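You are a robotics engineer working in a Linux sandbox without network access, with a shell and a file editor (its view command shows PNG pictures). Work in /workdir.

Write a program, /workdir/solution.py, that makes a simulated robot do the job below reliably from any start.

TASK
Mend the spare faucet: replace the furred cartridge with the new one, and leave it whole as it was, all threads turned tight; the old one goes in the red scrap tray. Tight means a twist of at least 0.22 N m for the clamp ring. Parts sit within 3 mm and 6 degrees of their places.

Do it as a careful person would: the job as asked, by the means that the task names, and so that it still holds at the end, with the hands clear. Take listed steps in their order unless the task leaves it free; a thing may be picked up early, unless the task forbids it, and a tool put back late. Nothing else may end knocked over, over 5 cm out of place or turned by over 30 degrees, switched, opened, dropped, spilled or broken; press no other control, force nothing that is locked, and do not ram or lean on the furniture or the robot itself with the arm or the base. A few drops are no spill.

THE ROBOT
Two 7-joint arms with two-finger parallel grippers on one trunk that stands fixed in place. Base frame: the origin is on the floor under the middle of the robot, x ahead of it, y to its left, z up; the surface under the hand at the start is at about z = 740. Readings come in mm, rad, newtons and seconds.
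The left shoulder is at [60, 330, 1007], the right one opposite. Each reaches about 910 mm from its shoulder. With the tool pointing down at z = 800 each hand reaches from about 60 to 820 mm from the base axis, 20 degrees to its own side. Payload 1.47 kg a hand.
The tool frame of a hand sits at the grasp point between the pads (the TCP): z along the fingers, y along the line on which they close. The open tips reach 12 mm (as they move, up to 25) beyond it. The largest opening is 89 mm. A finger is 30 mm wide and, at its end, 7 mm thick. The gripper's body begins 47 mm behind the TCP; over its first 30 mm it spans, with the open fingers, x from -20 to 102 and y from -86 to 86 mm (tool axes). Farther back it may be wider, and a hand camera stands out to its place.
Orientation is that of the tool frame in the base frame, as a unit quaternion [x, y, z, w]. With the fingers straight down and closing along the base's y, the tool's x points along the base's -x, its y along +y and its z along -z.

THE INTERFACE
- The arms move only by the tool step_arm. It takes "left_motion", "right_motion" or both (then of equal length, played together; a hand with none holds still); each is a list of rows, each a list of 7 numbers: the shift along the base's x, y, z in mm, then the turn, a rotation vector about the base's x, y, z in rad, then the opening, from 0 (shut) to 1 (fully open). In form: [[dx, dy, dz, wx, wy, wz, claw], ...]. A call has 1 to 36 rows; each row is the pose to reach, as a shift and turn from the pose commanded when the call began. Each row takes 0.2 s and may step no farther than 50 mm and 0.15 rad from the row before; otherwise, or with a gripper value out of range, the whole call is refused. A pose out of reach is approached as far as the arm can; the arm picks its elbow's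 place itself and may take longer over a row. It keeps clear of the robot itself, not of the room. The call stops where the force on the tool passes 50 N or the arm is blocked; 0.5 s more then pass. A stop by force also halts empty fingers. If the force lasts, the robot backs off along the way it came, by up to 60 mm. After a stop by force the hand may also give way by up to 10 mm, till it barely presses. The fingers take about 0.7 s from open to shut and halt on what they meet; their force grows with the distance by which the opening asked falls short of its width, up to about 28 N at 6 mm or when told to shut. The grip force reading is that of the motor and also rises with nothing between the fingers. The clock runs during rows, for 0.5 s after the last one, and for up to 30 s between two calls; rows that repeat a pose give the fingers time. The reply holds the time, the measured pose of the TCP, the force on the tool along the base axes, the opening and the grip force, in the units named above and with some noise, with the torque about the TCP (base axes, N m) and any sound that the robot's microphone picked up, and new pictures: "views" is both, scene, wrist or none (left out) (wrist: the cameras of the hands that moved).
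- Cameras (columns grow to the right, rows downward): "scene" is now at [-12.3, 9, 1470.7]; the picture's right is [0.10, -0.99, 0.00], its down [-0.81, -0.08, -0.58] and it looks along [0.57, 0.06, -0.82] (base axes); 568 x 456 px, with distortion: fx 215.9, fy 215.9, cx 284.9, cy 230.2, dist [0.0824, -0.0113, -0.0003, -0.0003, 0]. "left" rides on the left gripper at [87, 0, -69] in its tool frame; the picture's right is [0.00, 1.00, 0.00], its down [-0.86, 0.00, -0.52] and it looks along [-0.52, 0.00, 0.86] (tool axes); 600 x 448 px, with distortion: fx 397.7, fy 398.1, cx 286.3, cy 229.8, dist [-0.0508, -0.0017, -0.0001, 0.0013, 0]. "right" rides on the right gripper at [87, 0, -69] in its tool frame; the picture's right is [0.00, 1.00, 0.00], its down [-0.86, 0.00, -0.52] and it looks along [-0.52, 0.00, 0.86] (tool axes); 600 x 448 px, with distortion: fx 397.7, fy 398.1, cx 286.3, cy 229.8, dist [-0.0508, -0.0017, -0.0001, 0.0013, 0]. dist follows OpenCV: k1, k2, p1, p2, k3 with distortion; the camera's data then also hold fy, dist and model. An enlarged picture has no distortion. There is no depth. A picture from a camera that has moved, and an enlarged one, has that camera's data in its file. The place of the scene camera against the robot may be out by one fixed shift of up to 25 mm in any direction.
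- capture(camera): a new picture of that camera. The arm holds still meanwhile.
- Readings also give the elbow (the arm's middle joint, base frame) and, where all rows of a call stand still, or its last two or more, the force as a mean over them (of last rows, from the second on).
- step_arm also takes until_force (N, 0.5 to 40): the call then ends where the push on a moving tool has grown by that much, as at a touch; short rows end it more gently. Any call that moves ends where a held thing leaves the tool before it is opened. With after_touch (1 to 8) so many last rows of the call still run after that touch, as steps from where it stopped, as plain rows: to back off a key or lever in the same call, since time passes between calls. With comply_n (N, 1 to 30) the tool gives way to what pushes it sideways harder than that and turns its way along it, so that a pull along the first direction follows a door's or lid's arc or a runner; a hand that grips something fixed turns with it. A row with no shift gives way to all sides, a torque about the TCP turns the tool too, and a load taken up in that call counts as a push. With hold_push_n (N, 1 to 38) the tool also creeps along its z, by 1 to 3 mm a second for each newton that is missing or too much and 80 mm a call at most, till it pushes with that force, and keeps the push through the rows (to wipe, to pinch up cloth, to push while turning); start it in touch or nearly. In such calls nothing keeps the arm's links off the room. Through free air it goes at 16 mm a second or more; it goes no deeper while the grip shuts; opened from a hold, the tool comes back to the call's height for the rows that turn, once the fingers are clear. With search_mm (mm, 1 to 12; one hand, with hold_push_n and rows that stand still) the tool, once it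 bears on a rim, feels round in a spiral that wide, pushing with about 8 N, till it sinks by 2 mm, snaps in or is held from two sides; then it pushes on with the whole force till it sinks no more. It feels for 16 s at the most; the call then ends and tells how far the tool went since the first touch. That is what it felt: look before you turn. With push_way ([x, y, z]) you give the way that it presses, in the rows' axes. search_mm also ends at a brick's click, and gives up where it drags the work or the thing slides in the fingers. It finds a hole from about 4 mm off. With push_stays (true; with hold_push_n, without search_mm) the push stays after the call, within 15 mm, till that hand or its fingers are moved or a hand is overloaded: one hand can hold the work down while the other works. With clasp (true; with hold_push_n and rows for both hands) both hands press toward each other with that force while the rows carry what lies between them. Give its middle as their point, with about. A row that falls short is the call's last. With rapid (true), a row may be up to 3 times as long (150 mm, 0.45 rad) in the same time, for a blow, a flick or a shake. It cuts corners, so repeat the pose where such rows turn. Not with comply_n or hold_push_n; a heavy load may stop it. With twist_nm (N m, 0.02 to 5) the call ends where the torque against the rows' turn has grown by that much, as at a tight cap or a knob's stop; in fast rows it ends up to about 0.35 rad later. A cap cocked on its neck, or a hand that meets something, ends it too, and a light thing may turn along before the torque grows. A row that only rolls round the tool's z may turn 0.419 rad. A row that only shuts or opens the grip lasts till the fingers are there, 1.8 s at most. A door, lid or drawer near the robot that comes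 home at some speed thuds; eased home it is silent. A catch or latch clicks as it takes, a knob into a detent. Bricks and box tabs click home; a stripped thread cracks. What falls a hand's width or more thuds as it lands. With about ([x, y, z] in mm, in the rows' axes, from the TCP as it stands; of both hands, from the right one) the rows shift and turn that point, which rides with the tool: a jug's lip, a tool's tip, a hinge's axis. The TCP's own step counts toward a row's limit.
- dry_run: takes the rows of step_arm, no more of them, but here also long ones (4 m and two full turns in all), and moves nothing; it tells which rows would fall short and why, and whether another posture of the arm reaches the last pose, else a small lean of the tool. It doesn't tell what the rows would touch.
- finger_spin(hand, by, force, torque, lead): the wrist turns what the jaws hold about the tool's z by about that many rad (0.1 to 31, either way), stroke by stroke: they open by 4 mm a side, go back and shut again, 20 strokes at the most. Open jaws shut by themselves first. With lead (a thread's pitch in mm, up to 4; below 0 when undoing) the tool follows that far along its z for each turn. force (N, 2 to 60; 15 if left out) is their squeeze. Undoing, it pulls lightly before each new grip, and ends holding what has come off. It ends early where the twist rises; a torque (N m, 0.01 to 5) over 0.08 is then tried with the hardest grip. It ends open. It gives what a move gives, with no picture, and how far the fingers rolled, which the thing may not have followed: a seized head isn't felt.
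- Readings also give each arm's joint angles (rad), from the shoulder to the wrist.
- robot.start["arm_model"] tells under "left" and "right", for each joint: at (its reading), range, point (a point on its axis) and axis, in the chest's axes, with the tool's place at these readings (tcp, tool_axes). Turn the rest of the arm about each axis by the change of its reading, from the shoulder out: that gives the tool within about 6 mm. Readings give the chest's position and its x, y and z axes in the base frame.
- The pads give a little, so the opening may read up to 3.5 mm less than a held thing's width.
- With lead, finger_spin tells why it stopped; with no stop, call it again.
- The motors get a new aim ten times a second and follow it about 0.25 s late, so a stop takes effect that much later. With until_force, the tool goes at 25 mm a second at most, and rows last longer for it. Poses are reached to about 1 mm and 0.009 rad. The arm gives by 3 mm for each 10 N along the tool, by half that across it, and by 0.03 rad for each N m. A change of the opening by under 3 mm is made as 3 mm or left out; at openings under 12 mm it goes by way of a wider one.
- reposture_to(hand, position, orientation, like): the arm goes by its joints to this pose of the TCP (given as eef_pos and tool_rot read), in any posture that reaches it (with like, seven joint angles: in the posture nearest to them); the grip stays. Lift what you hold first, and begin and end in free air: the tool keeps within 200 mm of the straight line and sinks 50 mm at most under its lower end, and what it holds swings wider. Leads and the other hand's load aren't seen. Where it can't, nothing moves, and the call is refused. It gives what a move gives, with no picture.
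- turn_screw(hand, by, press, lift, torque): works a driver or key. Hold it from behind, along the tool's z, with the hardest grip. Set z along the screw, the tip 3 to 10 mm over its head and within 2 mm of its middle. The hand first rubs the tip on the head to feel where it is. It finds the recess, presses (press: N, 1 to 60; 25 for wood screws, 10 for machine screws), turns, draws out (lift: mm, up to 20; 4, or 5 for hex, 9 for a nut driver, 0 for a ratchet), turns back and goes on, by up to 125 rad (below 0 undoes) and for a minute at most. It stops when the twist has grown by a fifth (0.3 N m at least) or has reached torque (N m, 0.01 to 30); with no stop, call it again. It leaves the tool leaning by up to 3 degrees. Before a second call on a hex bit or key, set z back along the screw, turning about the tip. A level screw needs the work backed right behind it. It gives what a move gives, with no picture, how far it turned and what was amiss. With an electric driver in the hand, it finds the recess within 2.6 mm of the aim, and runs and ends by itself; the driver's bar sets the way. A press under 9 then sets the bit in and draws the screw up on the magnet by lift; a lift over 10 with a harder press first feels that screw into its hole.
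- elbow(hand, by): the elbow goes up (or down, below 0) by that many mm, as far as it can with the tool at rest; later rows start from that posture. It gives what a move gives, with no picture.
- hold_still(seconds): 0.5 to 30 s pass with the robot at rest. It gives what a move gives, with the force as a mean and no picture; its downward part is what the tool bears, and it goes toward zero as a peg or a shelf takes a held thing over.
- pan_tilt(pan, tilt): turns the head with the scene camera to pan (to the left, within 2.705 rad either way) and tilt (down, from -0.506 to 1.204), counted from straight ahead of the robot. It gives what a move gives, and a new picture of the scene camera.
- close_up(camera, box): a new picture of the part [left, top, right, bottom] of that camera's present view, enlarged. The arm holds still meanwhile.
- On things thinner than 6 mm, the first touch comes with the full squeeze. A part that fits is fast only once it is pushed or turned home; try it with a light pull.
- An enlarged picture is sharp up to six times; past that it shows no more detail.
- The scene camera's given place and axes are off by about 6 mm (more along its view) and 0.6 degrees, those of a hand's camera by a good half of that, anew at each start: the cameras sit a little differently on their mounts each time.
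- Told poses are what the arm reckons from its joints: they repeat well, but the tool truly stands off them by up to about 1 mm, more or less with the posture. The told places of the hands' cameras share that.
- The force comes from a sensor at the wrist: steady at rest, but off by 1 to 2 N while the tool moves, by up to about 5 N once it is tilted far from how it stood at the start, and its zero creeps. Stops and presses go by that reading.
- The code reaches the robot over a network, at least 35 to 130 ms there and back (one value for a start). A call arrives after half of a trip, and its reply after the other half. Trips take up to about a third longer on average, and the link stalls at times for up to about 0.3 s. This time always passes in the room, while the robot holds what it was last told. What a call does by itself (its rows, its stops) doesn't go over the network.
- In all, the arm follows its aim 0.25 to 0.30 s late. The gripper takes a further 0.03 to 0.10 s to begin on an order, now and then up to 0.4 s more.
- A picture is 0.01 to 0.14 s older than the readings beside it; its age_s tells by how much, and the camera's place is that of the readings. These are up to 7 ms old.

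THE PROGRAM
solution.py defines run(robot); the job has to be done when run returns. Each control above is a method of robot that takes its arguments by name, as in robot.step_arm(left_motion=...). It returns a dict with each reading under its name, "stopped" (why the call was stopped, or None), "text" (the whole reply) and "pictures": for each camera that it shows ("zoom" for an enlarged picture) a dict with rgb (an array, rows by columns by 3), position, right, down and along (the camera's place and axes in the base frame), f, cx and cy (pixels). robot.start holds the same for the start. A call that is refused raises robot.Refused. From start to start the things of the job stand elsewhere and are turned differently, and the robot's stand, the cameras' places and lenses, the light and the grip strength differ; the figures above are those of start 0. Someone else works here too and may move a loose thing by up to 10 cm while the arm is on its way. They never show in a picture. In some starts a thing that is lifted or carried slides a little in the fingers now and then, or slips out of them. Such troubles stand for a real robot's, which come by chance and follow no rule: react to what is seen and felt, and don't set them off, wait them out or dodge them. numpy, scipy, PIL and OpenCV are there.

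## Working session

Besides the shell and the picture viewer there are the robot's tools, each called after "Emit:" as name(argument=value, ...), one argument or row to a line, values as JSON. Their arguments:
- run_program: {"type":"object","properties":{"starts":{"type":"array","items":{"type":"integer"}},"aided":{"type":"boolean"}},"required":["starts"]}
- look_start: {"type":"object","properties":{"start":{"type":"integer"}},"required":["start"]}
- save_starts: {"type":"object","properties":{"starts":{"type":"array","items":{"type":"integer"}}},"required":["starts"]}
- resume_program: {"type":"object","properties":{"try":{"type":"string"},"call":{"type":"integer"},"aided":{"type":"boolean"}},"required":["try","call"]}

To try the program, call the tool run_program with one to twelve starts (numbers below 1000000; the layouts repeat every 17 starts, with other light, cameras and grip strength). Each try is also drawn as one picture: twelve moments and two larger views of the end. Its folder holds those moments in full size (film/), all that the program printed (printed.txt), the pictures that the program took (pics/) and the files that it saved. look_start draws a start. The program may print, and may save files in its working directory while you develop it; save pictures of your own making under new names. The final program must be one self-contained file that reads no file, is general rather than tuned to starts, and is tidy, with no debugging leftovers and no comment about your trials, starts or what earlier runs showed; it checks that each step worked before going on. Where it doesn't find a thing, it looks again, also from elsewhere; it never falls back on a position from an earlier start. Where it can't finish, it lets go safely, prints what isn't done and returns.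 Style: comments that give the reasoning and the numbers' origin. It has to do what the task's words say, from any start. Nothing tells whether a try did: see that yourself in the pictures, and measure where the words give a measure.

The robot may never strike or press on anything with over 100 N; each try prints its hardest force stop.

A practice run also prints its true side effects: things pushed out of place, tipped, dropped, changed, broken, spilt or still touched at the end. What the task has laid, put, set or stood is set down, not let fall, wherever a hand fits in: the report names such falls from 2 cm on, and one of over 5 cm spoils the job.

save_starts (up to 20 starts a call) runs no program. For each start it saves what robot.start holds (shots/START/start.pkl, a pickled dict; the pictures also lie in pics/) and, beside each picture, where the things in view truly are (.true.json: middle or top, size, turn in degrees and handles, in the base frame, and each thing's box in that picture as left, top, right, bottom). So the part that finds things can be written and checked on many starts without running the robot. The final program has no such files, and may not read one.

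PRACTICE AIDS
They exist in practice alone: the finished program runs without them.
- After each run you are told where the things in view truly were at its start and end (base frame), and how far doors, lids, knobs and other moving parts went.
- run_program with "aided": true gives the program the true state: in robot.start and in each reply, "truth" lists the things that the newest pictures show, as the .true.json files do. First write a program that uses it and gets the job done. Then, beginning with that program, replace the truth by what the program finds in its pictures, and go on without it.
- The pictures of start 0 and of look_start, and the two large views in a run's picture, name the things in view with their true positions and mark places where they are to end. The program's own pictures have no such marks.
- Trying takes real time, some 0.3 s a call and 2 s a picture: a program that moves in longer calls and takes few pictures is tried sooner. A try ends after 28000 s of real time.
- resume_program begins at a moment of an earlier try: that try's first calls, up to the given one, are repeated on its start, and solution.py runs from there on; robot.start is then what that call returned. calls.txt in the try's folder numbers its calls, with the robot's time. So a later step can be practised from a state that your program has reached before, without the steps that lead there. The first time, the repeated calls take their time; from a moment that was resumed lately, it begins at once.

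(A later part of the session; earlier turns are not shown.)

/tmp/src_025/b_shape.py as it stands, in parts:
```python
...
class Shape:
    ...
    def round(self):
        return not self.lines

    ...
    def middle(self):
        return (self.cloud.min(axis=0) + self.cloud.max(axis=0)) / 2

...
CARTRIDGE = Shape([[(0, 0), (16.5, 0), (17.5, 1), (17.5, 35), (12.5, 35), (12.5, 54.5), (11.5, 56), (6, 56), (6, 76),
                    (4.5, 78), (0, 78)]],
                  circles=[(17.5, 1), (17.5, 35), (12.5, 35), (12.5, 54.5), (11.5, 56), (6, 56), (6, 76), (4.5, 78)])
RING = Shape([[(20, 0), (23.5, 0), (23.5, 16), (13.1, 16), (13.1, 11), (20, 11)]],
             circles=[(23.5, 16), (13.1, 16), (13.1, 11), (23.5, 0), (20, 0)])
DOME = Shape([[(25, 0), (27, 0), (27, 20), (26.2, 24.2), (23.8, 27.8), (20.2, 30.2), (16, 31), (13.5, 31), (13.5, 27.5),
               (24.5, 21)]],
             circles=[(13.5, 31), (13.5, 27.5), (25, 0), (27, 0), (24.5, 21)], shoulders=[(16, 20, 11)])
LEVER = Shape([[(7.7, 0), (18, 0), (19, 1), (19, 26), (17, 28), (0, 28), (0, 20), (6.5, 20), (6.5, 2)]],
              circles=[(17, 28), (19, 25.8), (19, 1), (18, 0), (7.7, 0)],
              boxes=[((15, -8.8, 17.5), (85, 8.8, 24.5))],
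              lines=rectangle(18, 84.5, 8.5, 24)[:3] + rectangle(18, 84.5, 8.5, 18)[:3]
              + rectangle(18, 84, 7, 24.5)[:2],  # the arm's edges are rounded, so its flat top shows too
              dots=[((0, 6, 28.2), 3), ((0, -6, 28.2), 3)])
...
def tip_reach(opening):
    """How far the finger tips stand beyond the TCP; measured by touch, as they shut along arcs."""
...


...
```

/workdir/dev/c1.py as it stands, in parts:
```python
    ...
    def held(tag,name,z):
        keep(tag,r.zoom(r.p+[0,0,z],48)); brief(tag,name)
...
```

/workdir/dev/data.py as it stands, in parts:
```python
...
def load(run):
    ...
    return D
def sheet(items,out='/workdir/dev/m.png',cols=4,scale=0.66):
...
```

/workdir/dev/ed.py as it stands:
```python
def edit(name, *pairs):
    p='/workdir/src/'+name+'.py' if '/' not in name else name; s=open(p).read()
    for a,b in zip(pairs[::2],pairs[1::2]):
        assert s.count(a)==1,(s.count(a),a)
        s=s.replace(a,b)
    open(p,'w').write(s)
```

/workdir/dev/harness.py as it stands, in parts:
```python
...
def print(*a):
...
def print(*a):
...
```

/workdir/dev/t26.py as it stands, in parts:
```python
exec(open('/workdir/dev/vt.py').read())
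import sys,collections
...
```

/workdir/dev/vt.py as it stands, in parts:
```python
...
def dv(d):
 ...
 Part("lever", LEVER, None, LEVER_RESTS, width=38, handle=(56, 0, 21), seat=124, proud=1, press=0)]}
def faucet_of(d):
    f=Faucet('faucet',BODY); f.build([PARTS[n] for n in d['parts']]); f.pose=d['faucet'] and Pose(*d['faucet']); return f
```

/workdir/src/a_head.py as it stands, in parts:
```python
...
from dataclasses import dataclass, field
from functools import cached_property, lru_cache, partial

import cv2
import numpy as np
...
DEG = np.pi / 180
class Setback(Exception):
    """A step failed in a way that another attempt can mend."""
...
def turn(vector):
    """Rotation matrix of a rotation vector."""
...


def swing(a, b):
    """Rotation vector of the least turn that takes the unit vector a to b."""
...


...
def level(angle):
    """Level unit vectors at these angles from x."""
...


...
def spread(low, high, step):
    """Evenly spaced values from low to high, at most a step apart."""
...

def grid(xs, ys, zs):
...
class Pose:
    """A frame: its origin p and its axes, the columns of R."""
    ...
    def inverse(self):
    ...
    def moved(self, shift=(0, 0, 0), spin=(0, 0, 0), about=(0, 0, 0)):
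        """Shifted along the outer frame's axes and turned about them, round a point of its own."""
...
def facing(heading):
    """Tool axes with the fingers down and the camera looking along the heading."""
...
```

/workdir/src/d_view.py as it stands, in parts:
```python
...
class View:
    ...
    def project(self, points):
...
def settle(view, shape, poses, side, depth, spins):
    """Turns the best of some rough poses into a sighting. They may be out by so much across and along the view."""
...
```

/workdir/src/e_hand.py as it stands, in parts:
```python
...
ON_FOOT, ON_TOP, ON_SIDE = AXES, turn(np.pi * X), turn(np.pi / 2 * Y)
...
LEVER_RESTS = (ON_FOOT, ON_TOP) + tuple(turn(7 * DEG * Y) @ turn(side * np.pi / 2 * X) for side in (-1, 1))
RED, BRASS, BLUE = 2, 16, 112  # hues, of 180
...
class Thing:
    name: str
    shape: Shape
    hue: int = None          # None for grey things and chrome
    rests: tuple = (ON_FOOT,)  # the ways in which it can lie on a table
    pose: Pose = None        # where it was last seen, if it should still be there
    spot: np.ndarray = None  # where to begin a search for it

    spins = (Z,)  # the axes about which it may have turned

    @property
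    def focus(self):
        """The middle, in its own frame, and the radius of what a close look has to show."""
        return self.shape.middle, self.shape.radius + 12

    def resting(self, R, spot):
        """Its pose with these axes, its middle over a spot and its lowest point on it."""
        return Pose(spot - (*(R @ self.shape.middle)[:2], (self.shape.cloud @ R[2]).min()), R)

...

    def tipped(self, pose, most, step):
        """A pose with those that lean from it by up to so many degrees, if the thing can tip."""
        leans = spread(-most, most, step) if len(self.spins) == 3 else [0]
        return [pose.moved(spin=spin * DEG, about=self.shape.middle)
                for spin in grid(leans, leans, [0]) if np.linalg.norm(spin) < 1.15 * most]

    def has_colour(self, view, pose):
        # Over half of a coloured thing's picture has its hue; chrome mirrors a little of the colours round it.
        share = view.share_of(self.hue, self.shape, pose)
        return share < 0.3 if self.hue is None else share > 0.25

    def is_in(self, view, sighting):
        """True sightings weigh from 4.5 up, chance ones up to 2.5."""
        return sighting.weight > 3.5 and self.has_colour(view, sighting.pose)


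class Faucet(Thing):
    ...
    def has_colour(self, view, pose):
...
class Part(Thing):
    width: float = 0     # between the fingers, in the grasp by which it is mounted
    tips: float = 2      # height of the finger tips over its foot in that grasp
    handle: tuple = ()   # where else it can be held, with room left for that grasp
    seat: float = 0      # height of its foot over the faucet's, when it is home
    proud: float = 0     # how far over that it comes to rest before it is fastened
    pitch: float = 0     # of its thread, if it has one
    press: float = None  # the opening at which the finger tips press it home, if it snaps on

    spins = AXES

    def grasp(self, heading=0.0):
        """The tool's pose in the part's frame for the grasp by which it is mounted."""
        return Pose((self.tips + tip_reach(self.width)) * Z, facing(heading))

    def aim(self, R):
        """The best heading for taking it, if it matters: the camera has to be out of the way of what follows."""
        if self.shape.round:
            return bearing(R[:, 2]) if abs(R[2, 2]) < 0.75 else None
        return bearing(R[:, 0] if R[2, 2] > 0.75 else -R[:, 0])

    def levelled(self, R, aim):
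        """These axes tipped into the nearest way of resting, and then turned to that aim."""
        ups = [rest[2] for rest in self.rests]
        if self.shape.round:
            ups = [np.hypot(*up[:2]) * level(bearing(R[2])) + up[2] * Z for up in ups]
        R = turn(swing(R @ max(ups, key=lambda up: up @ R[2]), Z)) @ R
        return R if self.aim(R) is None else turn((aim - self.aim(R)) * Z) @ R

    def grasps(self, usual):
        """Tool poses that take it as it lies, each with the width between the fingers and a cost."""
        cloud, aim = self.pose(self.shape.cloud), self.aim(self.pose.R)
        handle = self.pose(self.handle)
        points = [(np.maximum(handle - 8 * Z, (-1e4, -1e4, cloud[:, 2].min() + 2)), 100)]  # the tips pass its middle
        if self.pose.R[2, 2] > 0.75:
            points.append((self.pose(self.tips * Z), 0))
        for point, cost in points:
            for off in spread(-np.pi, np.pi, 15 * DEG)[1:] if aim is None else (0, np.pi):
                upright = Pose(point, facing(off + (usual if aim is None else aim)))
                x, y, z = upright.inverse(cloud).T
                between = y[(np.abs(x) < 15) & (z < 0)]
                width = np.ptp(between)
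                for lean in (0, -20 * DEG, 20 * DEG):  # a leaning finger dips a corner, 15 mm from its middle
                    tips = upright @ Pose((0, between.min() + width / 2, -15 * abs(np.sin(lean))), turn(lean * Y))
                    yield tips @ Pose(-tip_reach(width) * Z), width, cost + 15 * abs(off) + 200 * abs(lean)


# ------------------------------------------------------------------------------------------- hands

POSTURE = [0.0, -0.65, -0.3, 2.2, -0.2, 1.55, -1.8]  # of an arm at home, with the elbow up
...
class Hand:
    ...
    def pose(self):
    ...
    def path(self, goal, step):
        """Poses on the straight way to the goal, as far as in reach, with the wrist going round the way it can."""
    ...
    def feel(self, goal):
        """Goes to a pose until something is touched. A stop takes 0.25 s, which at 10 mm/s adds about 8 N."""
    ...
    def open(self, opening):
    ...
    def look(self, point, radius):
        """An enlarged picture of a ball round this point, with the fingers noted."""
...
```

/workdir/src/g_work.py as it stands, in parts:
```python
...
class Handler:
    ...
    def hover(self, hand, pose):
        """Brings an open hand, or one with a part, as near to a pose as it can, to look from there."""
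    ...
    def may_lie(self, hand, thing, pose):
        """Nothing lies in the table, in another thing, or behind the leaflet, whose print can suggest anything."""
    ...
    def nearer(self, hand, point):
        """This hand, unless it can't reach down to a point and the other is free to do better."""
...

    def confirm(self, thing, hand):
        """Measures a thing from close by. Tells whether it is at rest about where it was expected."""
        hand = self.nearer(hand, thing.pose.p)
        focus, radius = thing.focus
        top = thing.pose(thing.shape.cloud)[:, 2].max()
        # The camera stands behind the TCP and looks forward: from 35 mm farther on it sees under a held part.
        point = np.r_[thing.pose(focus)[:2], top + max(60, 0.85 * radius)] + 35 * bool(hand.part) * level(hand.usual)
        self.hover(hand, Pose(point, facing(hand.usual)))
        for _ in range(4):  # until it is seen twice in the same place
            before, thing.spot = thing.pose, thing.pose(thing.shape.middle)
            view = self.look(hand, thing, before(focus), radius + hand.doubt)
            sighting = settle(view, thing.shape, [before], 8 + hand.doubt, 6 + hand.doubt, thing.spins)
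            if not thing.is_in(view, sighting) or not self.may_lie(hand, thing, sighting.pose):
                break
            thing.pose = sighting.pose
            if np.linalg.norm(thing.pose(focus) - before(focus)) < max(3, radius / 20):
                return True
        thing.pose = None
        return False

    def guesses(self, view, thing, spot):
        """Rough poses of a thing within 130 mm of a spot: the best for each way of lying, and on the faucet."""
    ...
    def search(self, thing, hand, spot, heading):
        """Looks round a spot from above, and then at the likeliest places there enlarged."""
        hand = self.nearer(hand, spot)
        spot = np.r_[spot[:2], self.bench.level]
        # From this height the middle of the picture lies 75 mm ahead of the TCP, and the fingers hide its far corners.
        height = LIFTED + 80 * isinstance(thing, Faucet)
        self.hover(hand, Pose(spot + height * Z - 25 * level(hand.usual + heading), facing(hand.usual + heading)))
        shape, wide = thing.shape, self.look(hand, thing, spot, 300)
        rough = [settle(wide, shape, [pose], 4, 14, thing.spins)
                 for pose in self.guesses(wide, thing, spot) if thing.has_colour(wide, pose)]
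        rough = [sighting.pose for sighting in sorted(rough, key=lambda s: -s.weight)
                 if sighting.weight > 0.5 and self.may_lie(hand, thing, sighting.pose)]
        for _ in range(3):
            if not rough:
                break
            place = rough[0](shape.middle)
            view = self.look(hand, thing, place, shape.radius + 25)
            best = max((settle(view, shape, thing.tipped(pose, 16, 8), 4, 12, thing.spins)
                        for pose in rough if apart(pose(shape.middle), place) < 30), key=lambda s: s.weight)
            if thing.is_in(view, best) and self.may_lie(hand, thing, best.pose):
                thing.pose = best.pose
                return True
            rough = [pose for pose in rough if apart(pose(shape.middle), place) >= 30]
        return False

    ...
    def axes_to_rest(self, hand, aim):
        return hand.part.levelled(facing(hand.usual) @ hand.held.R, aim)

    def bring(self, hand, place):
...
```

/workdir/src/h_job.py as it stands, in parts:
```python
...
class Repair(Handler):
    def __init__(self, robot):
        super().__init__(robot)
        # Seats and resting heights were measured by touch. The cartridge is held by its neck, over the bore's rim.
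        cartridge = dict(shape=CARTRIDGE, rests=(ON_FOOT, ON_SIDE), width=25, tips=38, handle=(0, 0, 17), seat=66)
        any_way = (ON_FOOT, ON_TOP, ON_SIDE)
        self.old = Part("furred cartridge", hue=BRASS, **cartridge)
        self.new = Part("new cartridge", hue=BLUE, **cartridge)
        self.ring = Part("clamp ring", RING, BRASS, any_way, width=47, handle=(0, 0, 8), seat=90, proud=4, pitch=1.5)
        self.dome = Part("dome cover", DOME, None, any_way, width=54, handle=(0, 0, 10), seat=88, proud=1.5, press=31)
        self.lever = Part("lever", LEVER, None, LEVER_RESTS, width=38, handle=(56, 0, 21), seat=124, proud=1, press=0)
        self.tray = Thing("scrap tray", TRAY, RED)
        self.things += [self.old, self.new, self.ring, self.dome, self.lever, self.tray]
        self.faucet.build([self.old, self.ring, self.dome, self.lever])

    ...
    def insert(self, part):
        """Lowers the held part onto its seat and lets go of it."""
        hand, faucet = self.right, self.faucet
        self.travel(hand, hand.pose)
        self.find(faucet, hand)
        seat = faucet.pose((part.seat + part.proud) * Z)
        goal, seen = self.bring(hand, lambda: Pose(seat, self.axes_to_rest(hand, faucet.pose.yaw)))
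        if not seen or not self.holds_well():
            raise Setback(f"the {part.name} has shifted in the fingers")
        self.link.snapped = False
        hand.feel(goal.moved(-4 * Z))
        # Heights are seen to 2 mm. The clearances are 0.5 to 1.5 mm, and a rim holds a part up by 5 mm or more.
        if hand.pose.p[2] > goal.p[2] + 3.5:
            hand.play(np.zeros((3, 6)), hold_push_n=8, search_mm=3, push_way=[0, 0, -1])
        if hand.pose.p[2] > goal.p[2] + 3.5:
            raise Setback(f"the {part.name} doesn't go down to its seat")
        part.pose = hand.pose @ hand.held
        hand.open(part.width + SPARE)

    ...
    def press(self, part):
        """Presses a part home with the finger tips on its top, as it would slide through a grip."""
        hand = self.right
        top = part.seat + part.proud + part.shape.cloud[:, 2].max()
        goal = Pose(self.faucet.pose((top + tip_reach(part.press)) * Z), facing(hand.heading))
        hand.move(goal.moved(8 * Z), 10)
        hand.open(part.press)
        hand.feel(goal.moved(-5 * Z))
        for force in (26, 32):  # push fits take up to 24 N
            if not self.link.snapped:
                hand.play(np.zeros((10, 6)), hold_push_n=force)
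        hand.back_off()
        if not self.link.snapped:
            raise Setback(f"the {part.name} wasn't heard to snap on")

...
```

```bash
cd /workdir; cp -r src /tmp/src_031; cat > /tmp/e3.py <<'E'
import sys; sys.path.insert(0,'dev')
from ed import edit
s=open('src/e_hand.py').read()
a=s.index('    def grasps(self, usual):'); b=s.index('# ------------------------------------------------------------------------------------------- hands')
s=s[:a]+'''    def grasps(self, usual):
        """Tool poses that take it as it lies, each with the width between the fingers and a cost."""
        cloud, aim = self.pose(self.shape.cloud), self.aim(self.pose.R)
        # The tips go well past a handle, which leaves some hold if the part slides.
        points = [(np.r_[x, y, max(z - 12, cloud[:, 2].min() + 1)], 200 if k else 100)
                  for k, (x, y, z) in enumerate(self.pose(self.handles))]
        if self.pose.R[2, 2] > 0.75:
            points.append((self.pose(self.tips * Z), 0))
        for (point, cost), off in product(points, spread(-180, 180, 15 if aim is None else 90)[1:] * DEG):
            upright = Pose(point, facing(off + (usual if aim is None else aim)))
            x, y, z = upright.inverse(cloud).T
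            between = y[(np.abs(x) < 15) & (z < 0)]
            width, crosswise = np.ptp(between), aim is not None and abs(np.sin(off)) > 0.5
            for lean in spread(-36, 36, 18) * DEG if width < 89 - 10 else ():
                # A leaning finger dips a corner, 15 mm from its middle.
                tips = upright @ Pose((0, between.min() + width / 2, -15 * abs(np.sin(lean))), turn(lean * Y))
                yield tips @ Pose(-tip_reach(width) * Z), width, cost + 150 * crosswise + 15 * abs(off) + 220 * abs(lean)


'''+s[b:]
open('src/e_hand.py','w').write(s)
edit('e_hand','''    handle: tuple = ()   # where else it can be held, with room left for that grasp
''','''    handles: list = ()   # where else it can be held; the first of them leaves room for that grasp
''')
edit('a_head','from functools import cached_property, lru_cache, partial\n','from functools import cached_property, lru_cache, partial\nfrom itertools import product\n')
s=open('src/h_job.py').read()
a=s.index('        cartridge = dict('); b=s.index('        self.tray = Thing(')
s=s[:a]+'''        cartridge = dict(shape=CARTRIDGE, rests=(ON_FOOT, ON_SIDE), width=25, tips=38, seat=66,
                         handles=[(0, 0, 17), (0, 0, 4), (0, 0, 53)])
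        any_way = (ON_FOOT, ON_TOP, ON_SIDE)
        self.old = Part("furred cartridge", hue=BRASS, **cartridge)
        self.new = Part("new cartridge", hue=BLUE, **cartridge)
        self.ring = Part("clamp ring", RING, BRASS, any_way, width=47, seat=90, proud=4, pitch=1.5,
                         handles=[(0, 0, 8)])
        self.dome = Part("dome cover", DOME, None, any_way, width=54, seat=88, proud=1.5, press=31,
                         handles=[(0, 0, 10)])
        self.lever = Part("lever", LEVER, None, LEVER_RESTS, width=38, seat=124, proud=1, press=0,
                          handles=[(56, 0, 21), (0, 0, 14), (38, 0, 21), (76, 0, 21)])
'''+s[b:]
open('src/h_job.py','w').write(s)
s=open('dev/vt.py').read()
a=s.index('any_way = '); b=s.index('def faucet_of')
s=s[:a]+'''class _Rb: start=pickle.load(open('/workdir/shots/3/start.pkl','rb'))
PARTS={p.name:p for p in Repair(_Rb).things if isinstance(p,Part)}
'''+s[b:]
open('dev/vt.py','w').write(s)
E
python3 /tmp/e3.py; time python3 dev/t26.py
```

```text
furred cartridge 0 60/60 {}
furred cartridge 1 58/60 {0: 2}
clamp ring 0 59/60 {3: 1}
clamp ring 1 58/60 {1: 1, 0: 1}
clamp ring 2 56/60 {3: 1, 2: 2, 1: 1}
dome cover 0 60/60 {}
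dome cover 1 60/60 {}
dome cover 2 57/60 {1: 1, 0: 2}
lever 0 58/60 {0: 1, 1: 1}
lever 1 54/60 {0: 2, 1: 4}
lever 2 56/60 {0: 4}
lever 3 56/60 {1: 3, 0: 1}
real	0m34.337s
user	0m34.399s
sys	0m0.082s
```

```bash
cd /workdir; cat > dev/t27.py <<'E'
exec(open('/workdir/dev/vt.py').read())
import time
for run in ('031_start2','031_start3','025_start0','025_start1'):
  for d in load(run):
    part=PARTS.get(d['name'])
    if d['tag']!='confirm' or not part or Pose(*d['prior']).tilt<0.3: continue
    t=d['truth'].get({'lever':'faucet lever'}.get(d['name'],d['name'])); v=dv(d); P=Pose(*d['prior']); m=part.shape.middle
    R=part.levelled(P.R,part.aim(P.R)); L=Pose(P(m)-R@m,R)
    def f(s): return f"{s.weight:4.1f} {(s.pose(m)-t['centre']).round(0)}"
    a=settle(v,part.shape,[P],8,6,AXES); b=settle(v,part.shape,[L],8,6,AXES)
    c=max((settle(v,part.shape,[p],8,6,AXES) for p in part.tipped(P,8,8)),key=lambda s:s.weight)
    e=settle(v,part.shape,[L],8,6,[Z])
    print(run[-6:],int(d['t']),d['name'][:5],(P(m)-t['centre']).round(0),'|',f(a),'|',f(b),'|',f(c),'|',f(e))
E
python3 dev/t27.py
```

```text
start2 294 lever [1. 0. 4.] |  1.9 [-1. -0. -3.] |  7.1 [1. 0. 3.] |  6.9 [1. 1. 4.] |  7.6 [ 2. -0.  1.]
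start2 477 lever [-1. -3. -4.] |  3.5 [  5.  -6. -14.] | -0.4 [-1. -1. -5.] |  3.7 [  2.  -6. -14.] |  1.0 [-1. -1. -4.]
start2 678 lever [-92. 427.  26.] | -2.5 [-97. 424.  37.] |  0.2 [-99. 414.  26.] | -1.8 [-98. 424.  23.] |  0.7 [-100.  415.   26.]
start2 829 lever [-2. -0.  7.] |  7.6 [1. 0. 3.] |  7.4 [1. 0. 3.] |  7.6 [1. 0. 3.] |  7.0 [ 1. -0.  1.]
start2 829 lever [1. 0. 3.] |  2.2 [-1.  0.  0.] |  6.6 [1. 0. 3.] |  6.3 [1. 1. 4.] |  7.3 [ 2. -0.  1.]
start2 872 lever [1. 1. 5.] |  5.7 [1. 1. 4.] |  7.4 [1. 1. 3.] |  7.6 [1. 1. 3.] |  6.8 [2. 0. 1.]
start2 1200 lever [  95. -892.   15.] | -0.1 [  89. -884.   23.] |  1.0 [ 102. -880.   24.] |  1.8 [  97. -883.   25.] |  1.5 [ 101. -881.   23.]
start3 182 dome  [-0.  0.  1.] | 13.3 [0. 0. 1.] | 13.3 [0. 0. 1.] | 13.3 [0. 0. 1.] | 13.2 [ 0. -0.  1.]
start3 507 furre [1. 1. 1.] |  5.2 [-0.  0. -0.] |  4.6 [0. 3. 4.] |  5.2 [-0.  0. -0.] |  4.5 [0. 3. 3.]
start3 529 furre [-0.  0. -0.] |  4.7 [-0.  4.  4.] |  4.7 [-0.  4.  4.] |  4.9 [-0.  4.  4.] |  4.1 [-0.  3.  3.]
start3 529 furre [-0.  4.  4.] |  4.5 [-0.  4.  4.] |  4.6 [-0.  4.  4.] |  5.1 [-0.  4.  4.] |  4.4 [-0.  3.  3.]
start3 550 furre [-0.  4.  4.] |  4.5 [0. 3. 3.] |  4.5 [0. 3. 3.] |  4.5 [0. 3. 4.] |  4.3 [-0.  3.  3.]
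start3 571 furre [0. 3. 3.] |  4.7 [-0.  4.  4.] |  4.6 [-0.  4.  4.] |  4.7 [-0.  4.  4.] |  4.3 [-0.  3.  3.]
start3 593 furre [-0.  4.  4.] |  4.5 [-0.  3.  4.] |  4.4 [-0.  3.  4.] |  4.7 [-0.  3.  3.] |  4.4 [-0.  3.  3.]
start0 462 new c [0. 1. 2.] |  6.6 [-1.  0. -0.] |  6.6 [-1.  0. -0.] |  7.0 [-1.  0. -0.] |  6.7 [-1.  0. -0.]
start0 513 new c [-0.  1.  1.] |  6.7 [-1.  1. -0.] |  6.6 [-1.  1. -0.] |  6.7 [-1.  1. -0.] |  6.5 [-1.  1. -0.]
start1 192 lever [ 124. -620.  768.] | -0.9 [ 123. -621.  776.] |  1.1 [ 131. -631.  774.] |  0.6 [ 132. -630.  770.] |  1.4 [ 132. -631.  771.]
start1 228 lever [-116. -613.  761.] | -1.3 [-120. -620.  773.] | -0.1 [-126. -624.  758.] | -1.0 [-118. -617.  776.] | -0.4 [-126. -624.  757.]
start1 268 lever [  92. -521.  743.] | -1.0 [ 100. -525.  735.] | -0.6 [  99. -522.  739.] | -0.8 [  99. -525.  739.] | -1.7 [ 100. -524.  737.]
start1 365 lever [-201. -314.  730.] |  0.3 [-200. -304.  720.] | -0.2 [-204. -305.  721.] |  0.5 [-202. -308.  720.] |  0.2 [-203. -304.  718.]
start1 584 lever [ -60. -620.  744.] | -0.4 [ -55. -615.  754.] |  0.8 [ -64. -614.  752.] |  1.3 [ -62. -620.  744.] | -0.6 [ -63. -615.  751.]
start1 858 lever [ 145. -635.  732.] |  0.2 [ 139. -629.  733.] | -0.3 [ 142. -630.  739.] |  3.3 [ 142. -628.  721.] | -0.6 [ 143. -630.  737.]
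start1 894 lever [-132. -608.  741.] |  0.2 [-142. -607.  745.] |  0.4 [-135. -611.  756.] |  0.2 [-142. -607.  745.] | -0.4 [-134. -610.  759.]
start1 1170 lever [   37. -1235.   711.] | -2.1 [   43. -1243.   707.] | -2.3 [   43. -1233.   705.] | -1.8 [   45. -1243.   718.] | -2.6 [   43. -1233.   705.]
start1 1283 lever [ -63. -618.  742.] | -1.0 [ -71. -613.  753.] | -0.5 [ -68. -617.  754.] |  0.3 [ -65. -613.  744.] | -1.4 [ -68. -617.  754.]
start1 1353 lever [-198. -341.  728.] | -0.2 [-201. -340.  743.] | -0.6 [-199. -342.  731.] | -0.1 [-201. -338.  735.] | -0.6 [-200. -341.  730.]
start1 1568 lever [ -62. -620.  736.] | -0.2 [ -69. -619.  746.] |  1.6 [ -60. -620.  744.] |  0.6 [ -63. -617.  741.] |  1.0 [ -60. -620.  744.]
start1 1606 lever [-157. -702.  749.] | -1.3 [-149. -706.  751.] | -2.2 [-158. -693.  747.] | -0.1 [-163. -698.  736.] | -1.7 [-158. -693.  747.]
start1 1846 lever [ -261. -1236.   737.] | -0.6 [ -261. -1224.   741.] | -0.7 [ -261. -1234.   731.] | -0.3 [ -263. -1226.   737.] | -1.5 [ -262. -1234.   728.]
start1 1921 lever [ -31. -688.  736.] |  5.2 [ -29. -694.  726.] |  0.9 [ -31. -685.  735.] |  5.6 [ -31. -689.  733.] |  2.4 [ -31. -686.  735.]
start1 1965 lever [-115. -868.  725.] | -0.5 [-117. -870.  731.] | -0.0 [-122. -877.  722.] |  0.4 [-117. -870.  726.] |  0.2 [-121. -876.  723.]
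start1 1994 lever [-119. -860.  752.] |  0.2 [-114. -858.  756.] | -0.9 [-115. -866.  750.] |  0.4 [-118. -861.  751.] | -0.8 [-115. -867.  748.]
```

```bash
cd /workdir; cat dev/t18.py dev/t23.py
```

```text
# regression: every confirm / measure view again with the present code
from vt import *
import sys, collections
_N = {'lever': 'faucet lever','faucet':'spare faucet'}
for r in sys.argv[1:]:
    bad=[]; n=0
    for d in load(r):
        t=d['truth'].get(_N.get(d['name'],d['name']))
        if d['tag'] not in('confirm','measure') or not t or 'centre' not in t or d['name']=='scrap tray': continue
        th=PARTS.get(d['name']) or faucet_of(d); v=dv(d); pose=Pose(*d['prior'])
        m=np.array([35,0,50.]) if d['name']=='faucet' else th.shape.middle
        if np.linalg.norm(pose(m)-t['centre'])>12: continue
        if d['tag']=='confirm':
            k=10*(not d['corr'][0].any()); s=settle(v,th.shape,[pose.moved(np.random.default_rng(n).uniform(-5,5,3)*(1,1,.5))],8+k,6+k,th.spins)
        else:
            tool=Pose(*d['tool']); pads=(tool.inverse@pose).inverse(15*Z); pose=pose.moved(tool.R@(3,0,-5),spin=tool.R@(0,6*DEG,0),about=pads)
            poses = [pose.moved(spin=tool.R @ (0, tip, roll), about=pads) for tip in spread(-24, 24, 4) * DEG for roll in ([0] if th.shape.round else spread(-9, 9, 3) * DEG)]
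            shifts = grid(spread(-12, 12, 2), (-1, 1), spread(-6, 22, 2)) @ tool.R.T
            s=max((settle(v,th.shape,[g],2,3,AXES) for g in peaks(v,th.shape,poses,shifts,2,5)),key=lambda s:s.weight)
        e=s.pose(m)-t['centre']; n+=1
        if (np.abs(e).max()>3 and d['corr'][0].any()) or s.quality<.48 or abs(s.pose.tilt/DEG-t['tilt'])>2.5: bad.append(f"   {d['tag']} {d['name']} t{d['t']:.0f} err {e} q {s.quality:.2f} tilt {s.pose.tilt/DEG:.1f}/{t['tilt']}")
    print(r,n,len(bad)); print('\n'.join(bad),flush=True)
# replays saved wide search views: is the true pose among the best, and what do false ones weigh?
from vt import *
import time, sys
_N = {'lever': 'faucet lever'}
def handler(d):
    h=Handler.__new__(Handler); h.faucet=faucet_of(d); h.leaflet=Thing('l',LEAFLET); h.bench=Bench(None); h.things=[h.faucet]
    t=d['truth'].get('faucet leaflet')
    if t:
        a=t['yaw']*DEG+np.pi/2; h.leaflet.pose=Pose(np.array([*t['centre'][:2],740])-96*level(a),turn(a*Z))
    return h
class Hd: doubt=0
it=[]
for r in sys.argv[2:]:
    D=load(r); n=0
    for i,d in enumerate(D):
        if d['tag']=='search' and d['name'] in PARTS and (D[i-1]['tag']!='search' or d['t']-D[i-1]['t']>0.9) and d['t']>100:
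            t=d['truth'].get(_N.get(d['name'],d['name'])); here=t and apart(t['centre'],d['point'])<125
            if r[:10] in('025_start2','025_start3') and d['name']=='clamp ring': continue
            n+=1
            if n>int(sys.argv[1]) and not here: continue
            part=PARTS[d['name']]; h=handler(d); wide=dv(d); t0=time.process_time()
            S=sorted([settle(wide,part.shape,[p],4,14,AXES) for p in h.guesses(wide,part,d['point']) if part.has_colour(wide,p)],key=lambda s:-s.weight)
            S=[s for s in S if h.may_lie(Hd,part,s.pose)]
            ok=[k for k,s in enumerate(S) if t and np.linalg.norm(s.pose(part.shape.middle)-t['centre'])<16 and abs(s.pose.tilt/DEG-t['tilt'])<20]
            fl=[s for k,s in enumerate(S) if k not in ok]
            print(r,d['name'],round(d['t']),'HERE tilt %d'%t['tilt'] if here else 'absent',f"rank {ok[0] if ok else '-'} w {S[ok[0]].weight if ok else 0:.1f} false {[round(s.weight,1) for s in fl[:3]]} ({time.process_time()-t0:.1f}s)",flush=True)
            if S and (here and ok[:1]!=[0] or not here and S[0].weight>2.5): it.append((f"{r[4:]} {d['t']:.0f} {S[0].weight:.1f}",overlay(wide,part.shape,S[0].pose)))
if it: sheet(it[:12],out='/workdir/dev/m%s.png'%('' if '025_start2' in sys.argv else '2'),cols=4,scale=0.75)
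```

```bash
cd /workdir; cat > /tmp/e4.py <<'E'
import sys; sys.path.insert(0,'dev')
from ed import edit
edit('e_hand','''        # The tips go well past a handle, which leaves some hold if the part slides.
        points = [(np.r_[x, y, max(z - 12, cloud[:, 2].min() + 1)], 200 if k else 100)
                  for k, (x, y, z) in enumerate(self.pose(self.handles))]
''','''        # The tips go well past a handle, which leaves some hold if the part slides; the fingers are 71 mm long.
        deepest = max(cloud[:, 2].min() + 1, cloud[:, 2].max() - 65)
        points = [((x, y, max(z - 12, deepest)), 200 if k else 100)
                  for k, (x, y, z) in enumerate(self.pose(self.handles))]
''','''    def is_in(self, view, sighting):
        """True sightings weigh from 4.5 up, chance ones up to 2.5."""
        return sighting.weight > 3.5 and''','''    def sight(self, view, poses, side, depth):
        return settle(view, self.shape, poses, side, depth, self.spins)

    def is_in(self, view, sighting):
        """True sightings weigh from 4 up, chance ones seldom over 2.5."""
        return sighting.weight > 3.2 and''','''    def levelled(self, R, aim):
        """These axes tipped into the nearest way of resting, and then turned to that aim."""
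''','''    def levelled(self, R):
        """These axes tipped into the nearest way of resting."""
''','''        R = turn(swing(R @ max(ups, key=lambda up: up @ R[2]), Z)) @ R
        return R if self.aim(R) is None else turn((aim - self.aim(R)) * Z) @ R
''','''        return turn(swing(R @ max(ups, key=lambda up: up @ R[2]), Z)) @ R

    def sight(self, view, poses, side, depth):
        """Most often a part lies flat, and a fit that keeps it so is less easily misled by reflections."""
        middle, R = self.shape.middle, self.levelled(poses[len(poses) // 2].R)
        flat = settle(view, self.shape, [Pose(poses[0](middle) - R @ middle, R)], side, depth, Z)
        free = super().sight(view, poses, side, depth)
        return free if free.weight > flat.weight + 1 else flat
''')
edit('g_work','''        return hand.part.levelled(facing(hand.usual) @ hand.held.R, aim)
''','''        """The held part's axes in the nearest way of resting, turned to that aim if it has one."""
        R = hand.part.levelled(facing(hand.usual) @ hand.held.R)
        return R if hand.part.aim(R) is None else turn((aim - hand.part.aim(R)) * Z) @ R
''','''    def confirm(self, thing, hand):
        """Measures a thing from close by. Tells whether it is at rest about where it was expected."""
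        hand = self.nearer(hand, thing.pose.p)
        focus, radius = thing.focus
        top = thing.pose(thing.shape.cloud)[:, 2].max()
        # The camera stands behind the TCP and looks forward: from 35 mm farther on it sees under a held part.
        point = np.r_[thing.pose(focus)[:2], top + max(60, 0.85 * radius)] + 35 * bool(hand.part) * level(hand.usual)
        self.hover(hand, Pose(point, facing(hand.usual)))
        for _ in range(4):  # until it is seen twice in the same place
            before, thing.spot = thing.pose, thing.pose(thing.shape.middle)
            view = self.look(hand, thing, before(focus), radius + hand.doubt)
            sighting = settle(view, thing.shape, [before], 8 + hand.doubt, 6 + hand.doubt, thing.spins)
            if not thing.is_in(view, sighting) or not self.may_lie(hand, thing, sighting.pose):
                break
            thing.pose = sighting.pose
            if np.linalg.norm(thing.pose(focus) - before(focus)) < max(3, radius / 20):
                return True
        thing.pose = None
''','''    def confirm(self, thing, hand):
        """Measures a thing from close by. Tells whether it is at rest about where it was expected."""
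        hand = self.nearer(hand, thing.pose.p)
        focus, radius = thing.focus
        for heading in (hand.usual, -hand.usual):  # from one side it may be hidden, or melt into its ground
            point = np.r_[thing.pose(focus)[:2], thing.pose(thing.shape.cloud)[:, 2].max() + max(60, 0.85 * radius)]
            # The camera stands behind the TCP and looks forward: from 35 mm farther on it sees under a held part.
            self.hover(hand, Pose(point + 35 * bool(hand.part) * level(heading), facing(heading)))
            for _ in range(4):  # until it is seen twice in the same place
                before, thing.spot = thing.pose, thing.pose(thing.shape.middle)
                view = self.look(hand, thing, before(focus), radius + hand.doubt)
                sighting = thing.sight(view, [before], 8 + hand.doubt, 6 + hand.doubt)
                if not thing.is_in(view, sighting) or not self.may_lie(hand, thing, sighting.pose):
                    break
                thing.pose = sighting.pose
                if np.linalg.norm(thing.pose(focus) - before(focus)) < max(3, radius / 20):
                    return True
        thing.pose = None
''','''            best = max((settle(view, shape, thing.tipped(pose, 16, 8), 4, 12, thing.spins)
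''','''            best = max((thing.sight(view, thing.tipped(pose, 16, 8), 4, 12)
''')
edit('h_job','''        hand.feel(goal.moved(-4 * Z))
''','''        if not hand.feel(goal.moved(-6 * Z)):
            raise Setback(f"the {part.name} met no seat")
''','''        hand.feel(goal.moved(-5 * Z))
''','''        if not hand.feel(goal.moved(-8 * Z)):
            raise Setback(f"the {part.name} isn't there to be pressed")
''')
E
python3 /tmp/e4.py; sed -i 's/s=settle(v,th.shape,\[pose.moved(np.random.default_rng(n).uniform(-5,5,3)\*(1,1,.5))\],8+k,6+k,th.spins)/s=th.sight(v,[pose.moved(np.random.default_rng(n).uniform(-5,5,3)*(1,1,.5))],8+k,6+k)/; s/if d\[.tag.\] not in(.confirm.,.measure.)/if d["tag"] not in("confirm",) or d["name"]=="faucet"/' dev/t18.py; cd dev; time python3 t18.py 024_start11 024_start13 024_start9 025_start0 031_start2 031_start3 023_start4; cd ..; grep -h "press" runs/02[3-5]*/log.txt | awk '{print $3,$(NF-2)}' | sort | uniq -c | awk '{printf "%s %s; ",$2,$3}'
```

```text
024_start11 17 0

024_start13 19 0

024_start9 20 0

025_start0 25 0

031_start2 8 1
   confirm lever t478 err [ 4.75  3.26 -6.57] q 0.27 tilt 91.3/89
031_start3 15 4
   confirm furred cartridge t530 err [-0.05  2.83  3.28] q 0.53 tilt 90.0/90
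   confirm furred cartridge t551 err [-0.01  2.88  3.19] q 0.52 tilt 90.0/90
   confirm furred cartridge t572 err [-0.17  2.95  3.02] q 0.52 tilt 90.0/90
   confirm furred cartridge t594 err [-0.16  2.96  3.22] q 0.53 tilt 90.0/90
023_start4 2 0

dome 886.1]; dome 891.6]; dome 891.7]; dome 893.2]; dome 942.2]; dome 943.4]; dome 943.5]; dome ]; lever 975.5]; lever 976.2]; lever 976.4]; lever 976.5]; 
real	0m15.195s
user	0m15.165s
sys	0m0.276s
```

```bash
cd /workdir; cat > /tmp/e5.py <<'E'
import sys; sys.path.insert(0,'dev')
from ed import edit
edit('e_hand','''    def sight(self, view, poses, side, depth):
        return settle(view, self.shape, poses, side, depth, self.spins)
''','''    def sight(self, view, pose, side, depth, lean=0):
        """Measures it from a rough pose, which may be out by so much across and along the view and in its lean."""
        return settle(view, self.shape, [pose], side, depth, Z)
''','''    def sight(self, view, poses, side, depth):
        """Most often a part lies flat, and a fit that keeps it so is less easily misled by reflections."""
        middle, R = self.shape.middle, self.levelled(poses[len(poses) // 2].R)
        flat = settle(view, self.shape, [Pose(poses[0](middle) - R @ middle, R)], side, depth, Z)
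        free = super().sight(view, poses, side, depth)
''','''    def tipped(self, pose, most, step):
        """A pose with those that lean from it by up to so many degrees."""
        leans = spread(-most, most, step)
        return [pose.moved(spin=spin * DEG, about=self.shape.middle)
                for spin in grid(leans, leans, [0]) if np.linalg.norm(spin) <= 1.15 * most]

    def sight(self, view, pose, side, depth, lean=0):
        """Most often a part lies flat, and a fit that keeps it so is less easily misled by reflections."""
        middle, R = self.shape.middle, self.levelled(pose.R)
        flat = super().sight(view, Pose(pose(middle) - R @ middle, R), side, depth)
        free = settle(view, self.shape, self.tipped(pose, lean, 8), side, depth, AXES)
''','''    def tipped(self, pose, most, step):
        """A pose with those that lean from it by up to so many degrees, if the thing can tip."""
        leans = spread(-most, most, step) if len(self.spins) == 3 else [0]
        return [pose.moved(spin=spin * DEG, about=self.shape.middle)
                for spin in grid(leans, leans, [0]) if np.linalg.norm(spin) < 1.15 * most]

''','','''    spins = (Z,)  # the axes about which it may have turned

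''','','''    spins = AXES

''','')
edit('g_work','thing.sight(view, [before],','thing.sight(view, before,','thing.sight(view, thing.tipped(pose, 16, 8), 4, 12)','thing.sight(view, pose, 4, 12, lean=16)',
'''        rough = [settle(wide, shape, [pose], 4, 14, thing.spins)
                 for pose in self.guesses(wide, thing, spot) if thing.has_colour(wide, pose)]
''','''        rough = [thing.sight(wide, pose, 4, 14)
                 for pose in self.guesses(wide, thing, spot) if thing.has_colour(wide, pose)]
''')
E
python3 /tmp/e5.py; grep -n "\.spins" src/*.py; sed -i 's/s=th.sight(v,\[pose.moved(np.random.default_rng(n).uniform(-5,5,3)\*(1,1,.5))\],/s=th.sight(v,pose.moved(np.random.default_rng(n).uniform(-5,5,3)*(1,1,.5)),/' dev/t18.py; sed -i 's/settle(wide,part.shape,\[p\],4,14,AXES)/part.sight(wide,p,4,14)/' dev/t23.py; cd dev; (timeout 550 python3 t23.py 3 031_start2 > /tmp/a.txt &  timeout 550 python3 t23.py 0 031_start3 025_start0 025_start3 > /tmp/b.txt; wait); cat /tmp/a.txt /tmp/b.txt
```

```text
031_start2 lever 138 HERE tilt 0 rank 0 w 7.3 false [np.float64(2.7), np.float64(2.5), np.float64(1.9)] (6.0s)
031_start2 lever 184 HERE tilt 89 rank 2 w 0.4 false [np.float64(1.8), np.float64(0.4), np.float64(-0.9)] (5.9s)
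031_start2 lever 195 HERE tilt 89 rank 0 w 5.1 false [np.float64(0.5), np.float64(0.4), np.float64(0.2)] (6.1s)
031_start2 lever 215 HERE tilt 89 rank 0 w 0.9 false [np.float64(0.4), np.float64(-0.3), np.float64(-0.6)] (5.6s)
031_start2 lever 240 HERE tilt 89 rank 9 w -1.7 false [np.float64(0.5), np.float64(-0.4), np.float64(-0.4)] (5.8s)
031_start2 lever 272 HERE tilt 89 rank - w 0.0 false [np.float64(-0.3), np.float64(-0.3), np.float64(-0.4)] (4.6s)
031_start2 lever 285 HERE tilt 89 rank 0 w 5.3 false [np.float64(0.2), np.float64(0.1), np.float64(0.0)] (5.8s)
031_start2 lever 465 HERE tilt 89 rank 0 w 5.7 false [np.float64(0.7), np.float64(0.1), np.float64(-0.1)] (4.8s)
031_start2 lever 492 HERE tilt 89 rank - w 0.0 false [np.float64(1.8), np.float64(0.6), np.float64(0.1)] (4.9s)
031_start2 lever 507 HERE tilt 89 rank 2 w -0.6 false [np.float64(0.6), np.float64(-0.1), np.float64(-1.0)] (5.1s)
031_start2 lever 537 HERE tilt 89 rank - w 0.0 false [np.float64(-0.5), np.float64(-0.8)] (4.3s)
031_start2 lever 552 HERE tilt 89 rank - w 0.0 false [np.float64(1.5), np.float64(1.0), np.float64(0.5)] (5.9s)
031_start2 lever 560 HERE tilt 89 rank - w 0.0 false [np.float64(1.1), np.float64(0.5), np.float64(0.4)] (5.4s)
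031_start2 lever 815 HERE tilt 89 rank 0 w 3.7 false [np.float64(0.0), np.float64(0.0), np.float64(-0.2)] (4.9s)
031_start2 lever 852 HERE tilt 89 rank - w 0.0 false [np.float64(1.2), np.float64(-1.2)] (5.0s)
031_start2 lever 864 HERE tilt 89 rank 0 w 2.3 false [np.float64(0.4), np.float64(-0.1), np.float64(-0.2)] (6.3s)
031_start2 lever 922 HERE tilt 89 rank - w 0.0 false [np.float64(0.1), np.float64(-0.0), np.float64(-0.3)] (5.5s)
031_start2 lever 932 HERE tilt 89 rank 2 w -0.1 false [np.float64(0.3), np.float64(-0.0), np.float64(-0.3)] (5.4s)
031_start2 lever 950 HERE tilt 89 rank - w 0.0 false [np.float64(1.5), np.float64(0.4), np.float64(0.1)] (5.3s)
031_start2 lever 983 HERE tilt 89 rank - w 0.0 false [np.float64(-0.4)] (4.4s)
031_start2 lever 999 HERE tilt 89 rank - w 0.0 false [np.float64(2.1), np.float64(0.7), np.float64(-0.2)] (6.5s)
031_start2 lever 1006 HERE tilt 89 rank - w 0.0 false [np.float64(0.8), np.float64(0.4), np.float64(0.2)] (5.6s)
031_start2 lever 1268 HERE tilt 89 rank 0 w 4.3 false [np.float64(0.2), np.float64(0.1), np.float64(-0.1)] (5.1s)
031_start2 lever 1376 HERE tilt 89 rank - w 0.0 false [np.float64(-0.1), np.float64(-0.8), np.float64(-1.1)] (5.5s)
031_start2 lever 1393 HERE tilt 89 rank - w 0.0 false [np.float64(0.7), np.float64(0.1), np.float64(-0.5)] (4.9s)
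031_start2 lever 1409 HERE tilt 89 rank - w 0.0 false [np.float64(0.3), np.float64(0.2), np.float64(0.2)] (5.8s)
031_start3 dome cover 176 HERE tilt 180 rank 0 w 10.2 false [np.float64(5.3), np.float64(3.4), np.float64(3.4)] (5.0s)
031_start3 clamp ring 306 HERE tilt 0 rank 0 w 6.4 false [np.float64(1.3), np.float64(0.7), np.float64(0.6)] (3.8s)
031_start3 clamp ring 362 HERE tilt 0 rank 0 w 6.6 false [np.float64(-0.2)] (3.6s)
031_start3 furred cartridge 456 HERE tilt 0 rank 0 w 6.6 false [np.float64(1.7), np.float64(1.5), np.float64(1.4)] (4.6s)
031_start3 furred cartridge 500 HERE tilt 90 rank 0 w 4.9 false [np.float64(1.1), np.float64(1.0), np.float64(0.9)] (4.6s)
025_start0 furred cartridge 357 HERE tilt 0 rank 0 w 5.2 false [np.float64(-0.1), np.float64(-0.9)] (3.0s)
025_start0 new cartridge 460 HERE tilt 90 rank 0 w 4.3 false [np.float64(1.3), np.float64(0.9), np.float64(0.5)] (3.5s)
025_start0 new cartridge 511 HERE tilt 90 rank 0 w 3.7 false [np.float64(1.2), np.float64(0.9), np.float64(0.9)] (3.6s)
025_start0 clamp ring 664 HERE tilt 0 rank 0 w 9.7 false [np.float64(4.4), np.float64(4.1), np.float64(2.4)] (2.6s)
025_start0 clamp ring 711 HERE tilt 0 rank 0 w 9.1 false [np.float64(6.0), np.float64(2.8), np.float64(2.4)] (2.7s)
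025_start0 clamp ring 754 HERE tilt 0 rank 0 w 9.1 false [np.float64(5.7), np.float64(4.5), np.float64(2.5)] (2.6s)
025_start3 dome cover 172 HERE tilt 49 rank 0 w 5.7 false [np.float64(3.2), np.float64(2.4), np.float64(1.9)] (5.3s)
025_start3 dome cover 179 HERE tilt 49 rank 0 w 8.3 false [np.float64(6.3), np.float64(1.5), np.float64(1.4)] (5.0s)
```

```bash
cd /workdir; cat > dev/t28.py <<'E'
exec(open('/workdir/dev/vt.py').read())
D=load('031_start2'); it=[]
for t in (184,215,240,272,492,507,537,552,852,922,950,999):
    d=[d for d in D if abs(d['t']-t)<0.6 and d['tag']=='search'][0]; v=dv(d); T=d['truth']['faucet lever']
    R=turn(77*DEG*Z)@turn(6.4*DEG*Y)@turn(89*DEG*X); P=Pose(np.array(T['centre'])-R@LEVER.middle,R)
    s=settle(v,LEVER,[P],4,6,Z); im=(255*(v.rgb/255.)**0.7).astype(np.uint8)
    cv2.circle(im,tuple(v.project(P(LEVER.middle)).astype(int)),3,(255,255,0),-1)
    it.append((f"{t} {d['side']} w{s.weight:.1f} q{s.quality:.2f}/{s.count}",im))
sheet(it,cols=4,scale=0.7)
E
python3 dev/t28.py
```

```text
(no output)
```

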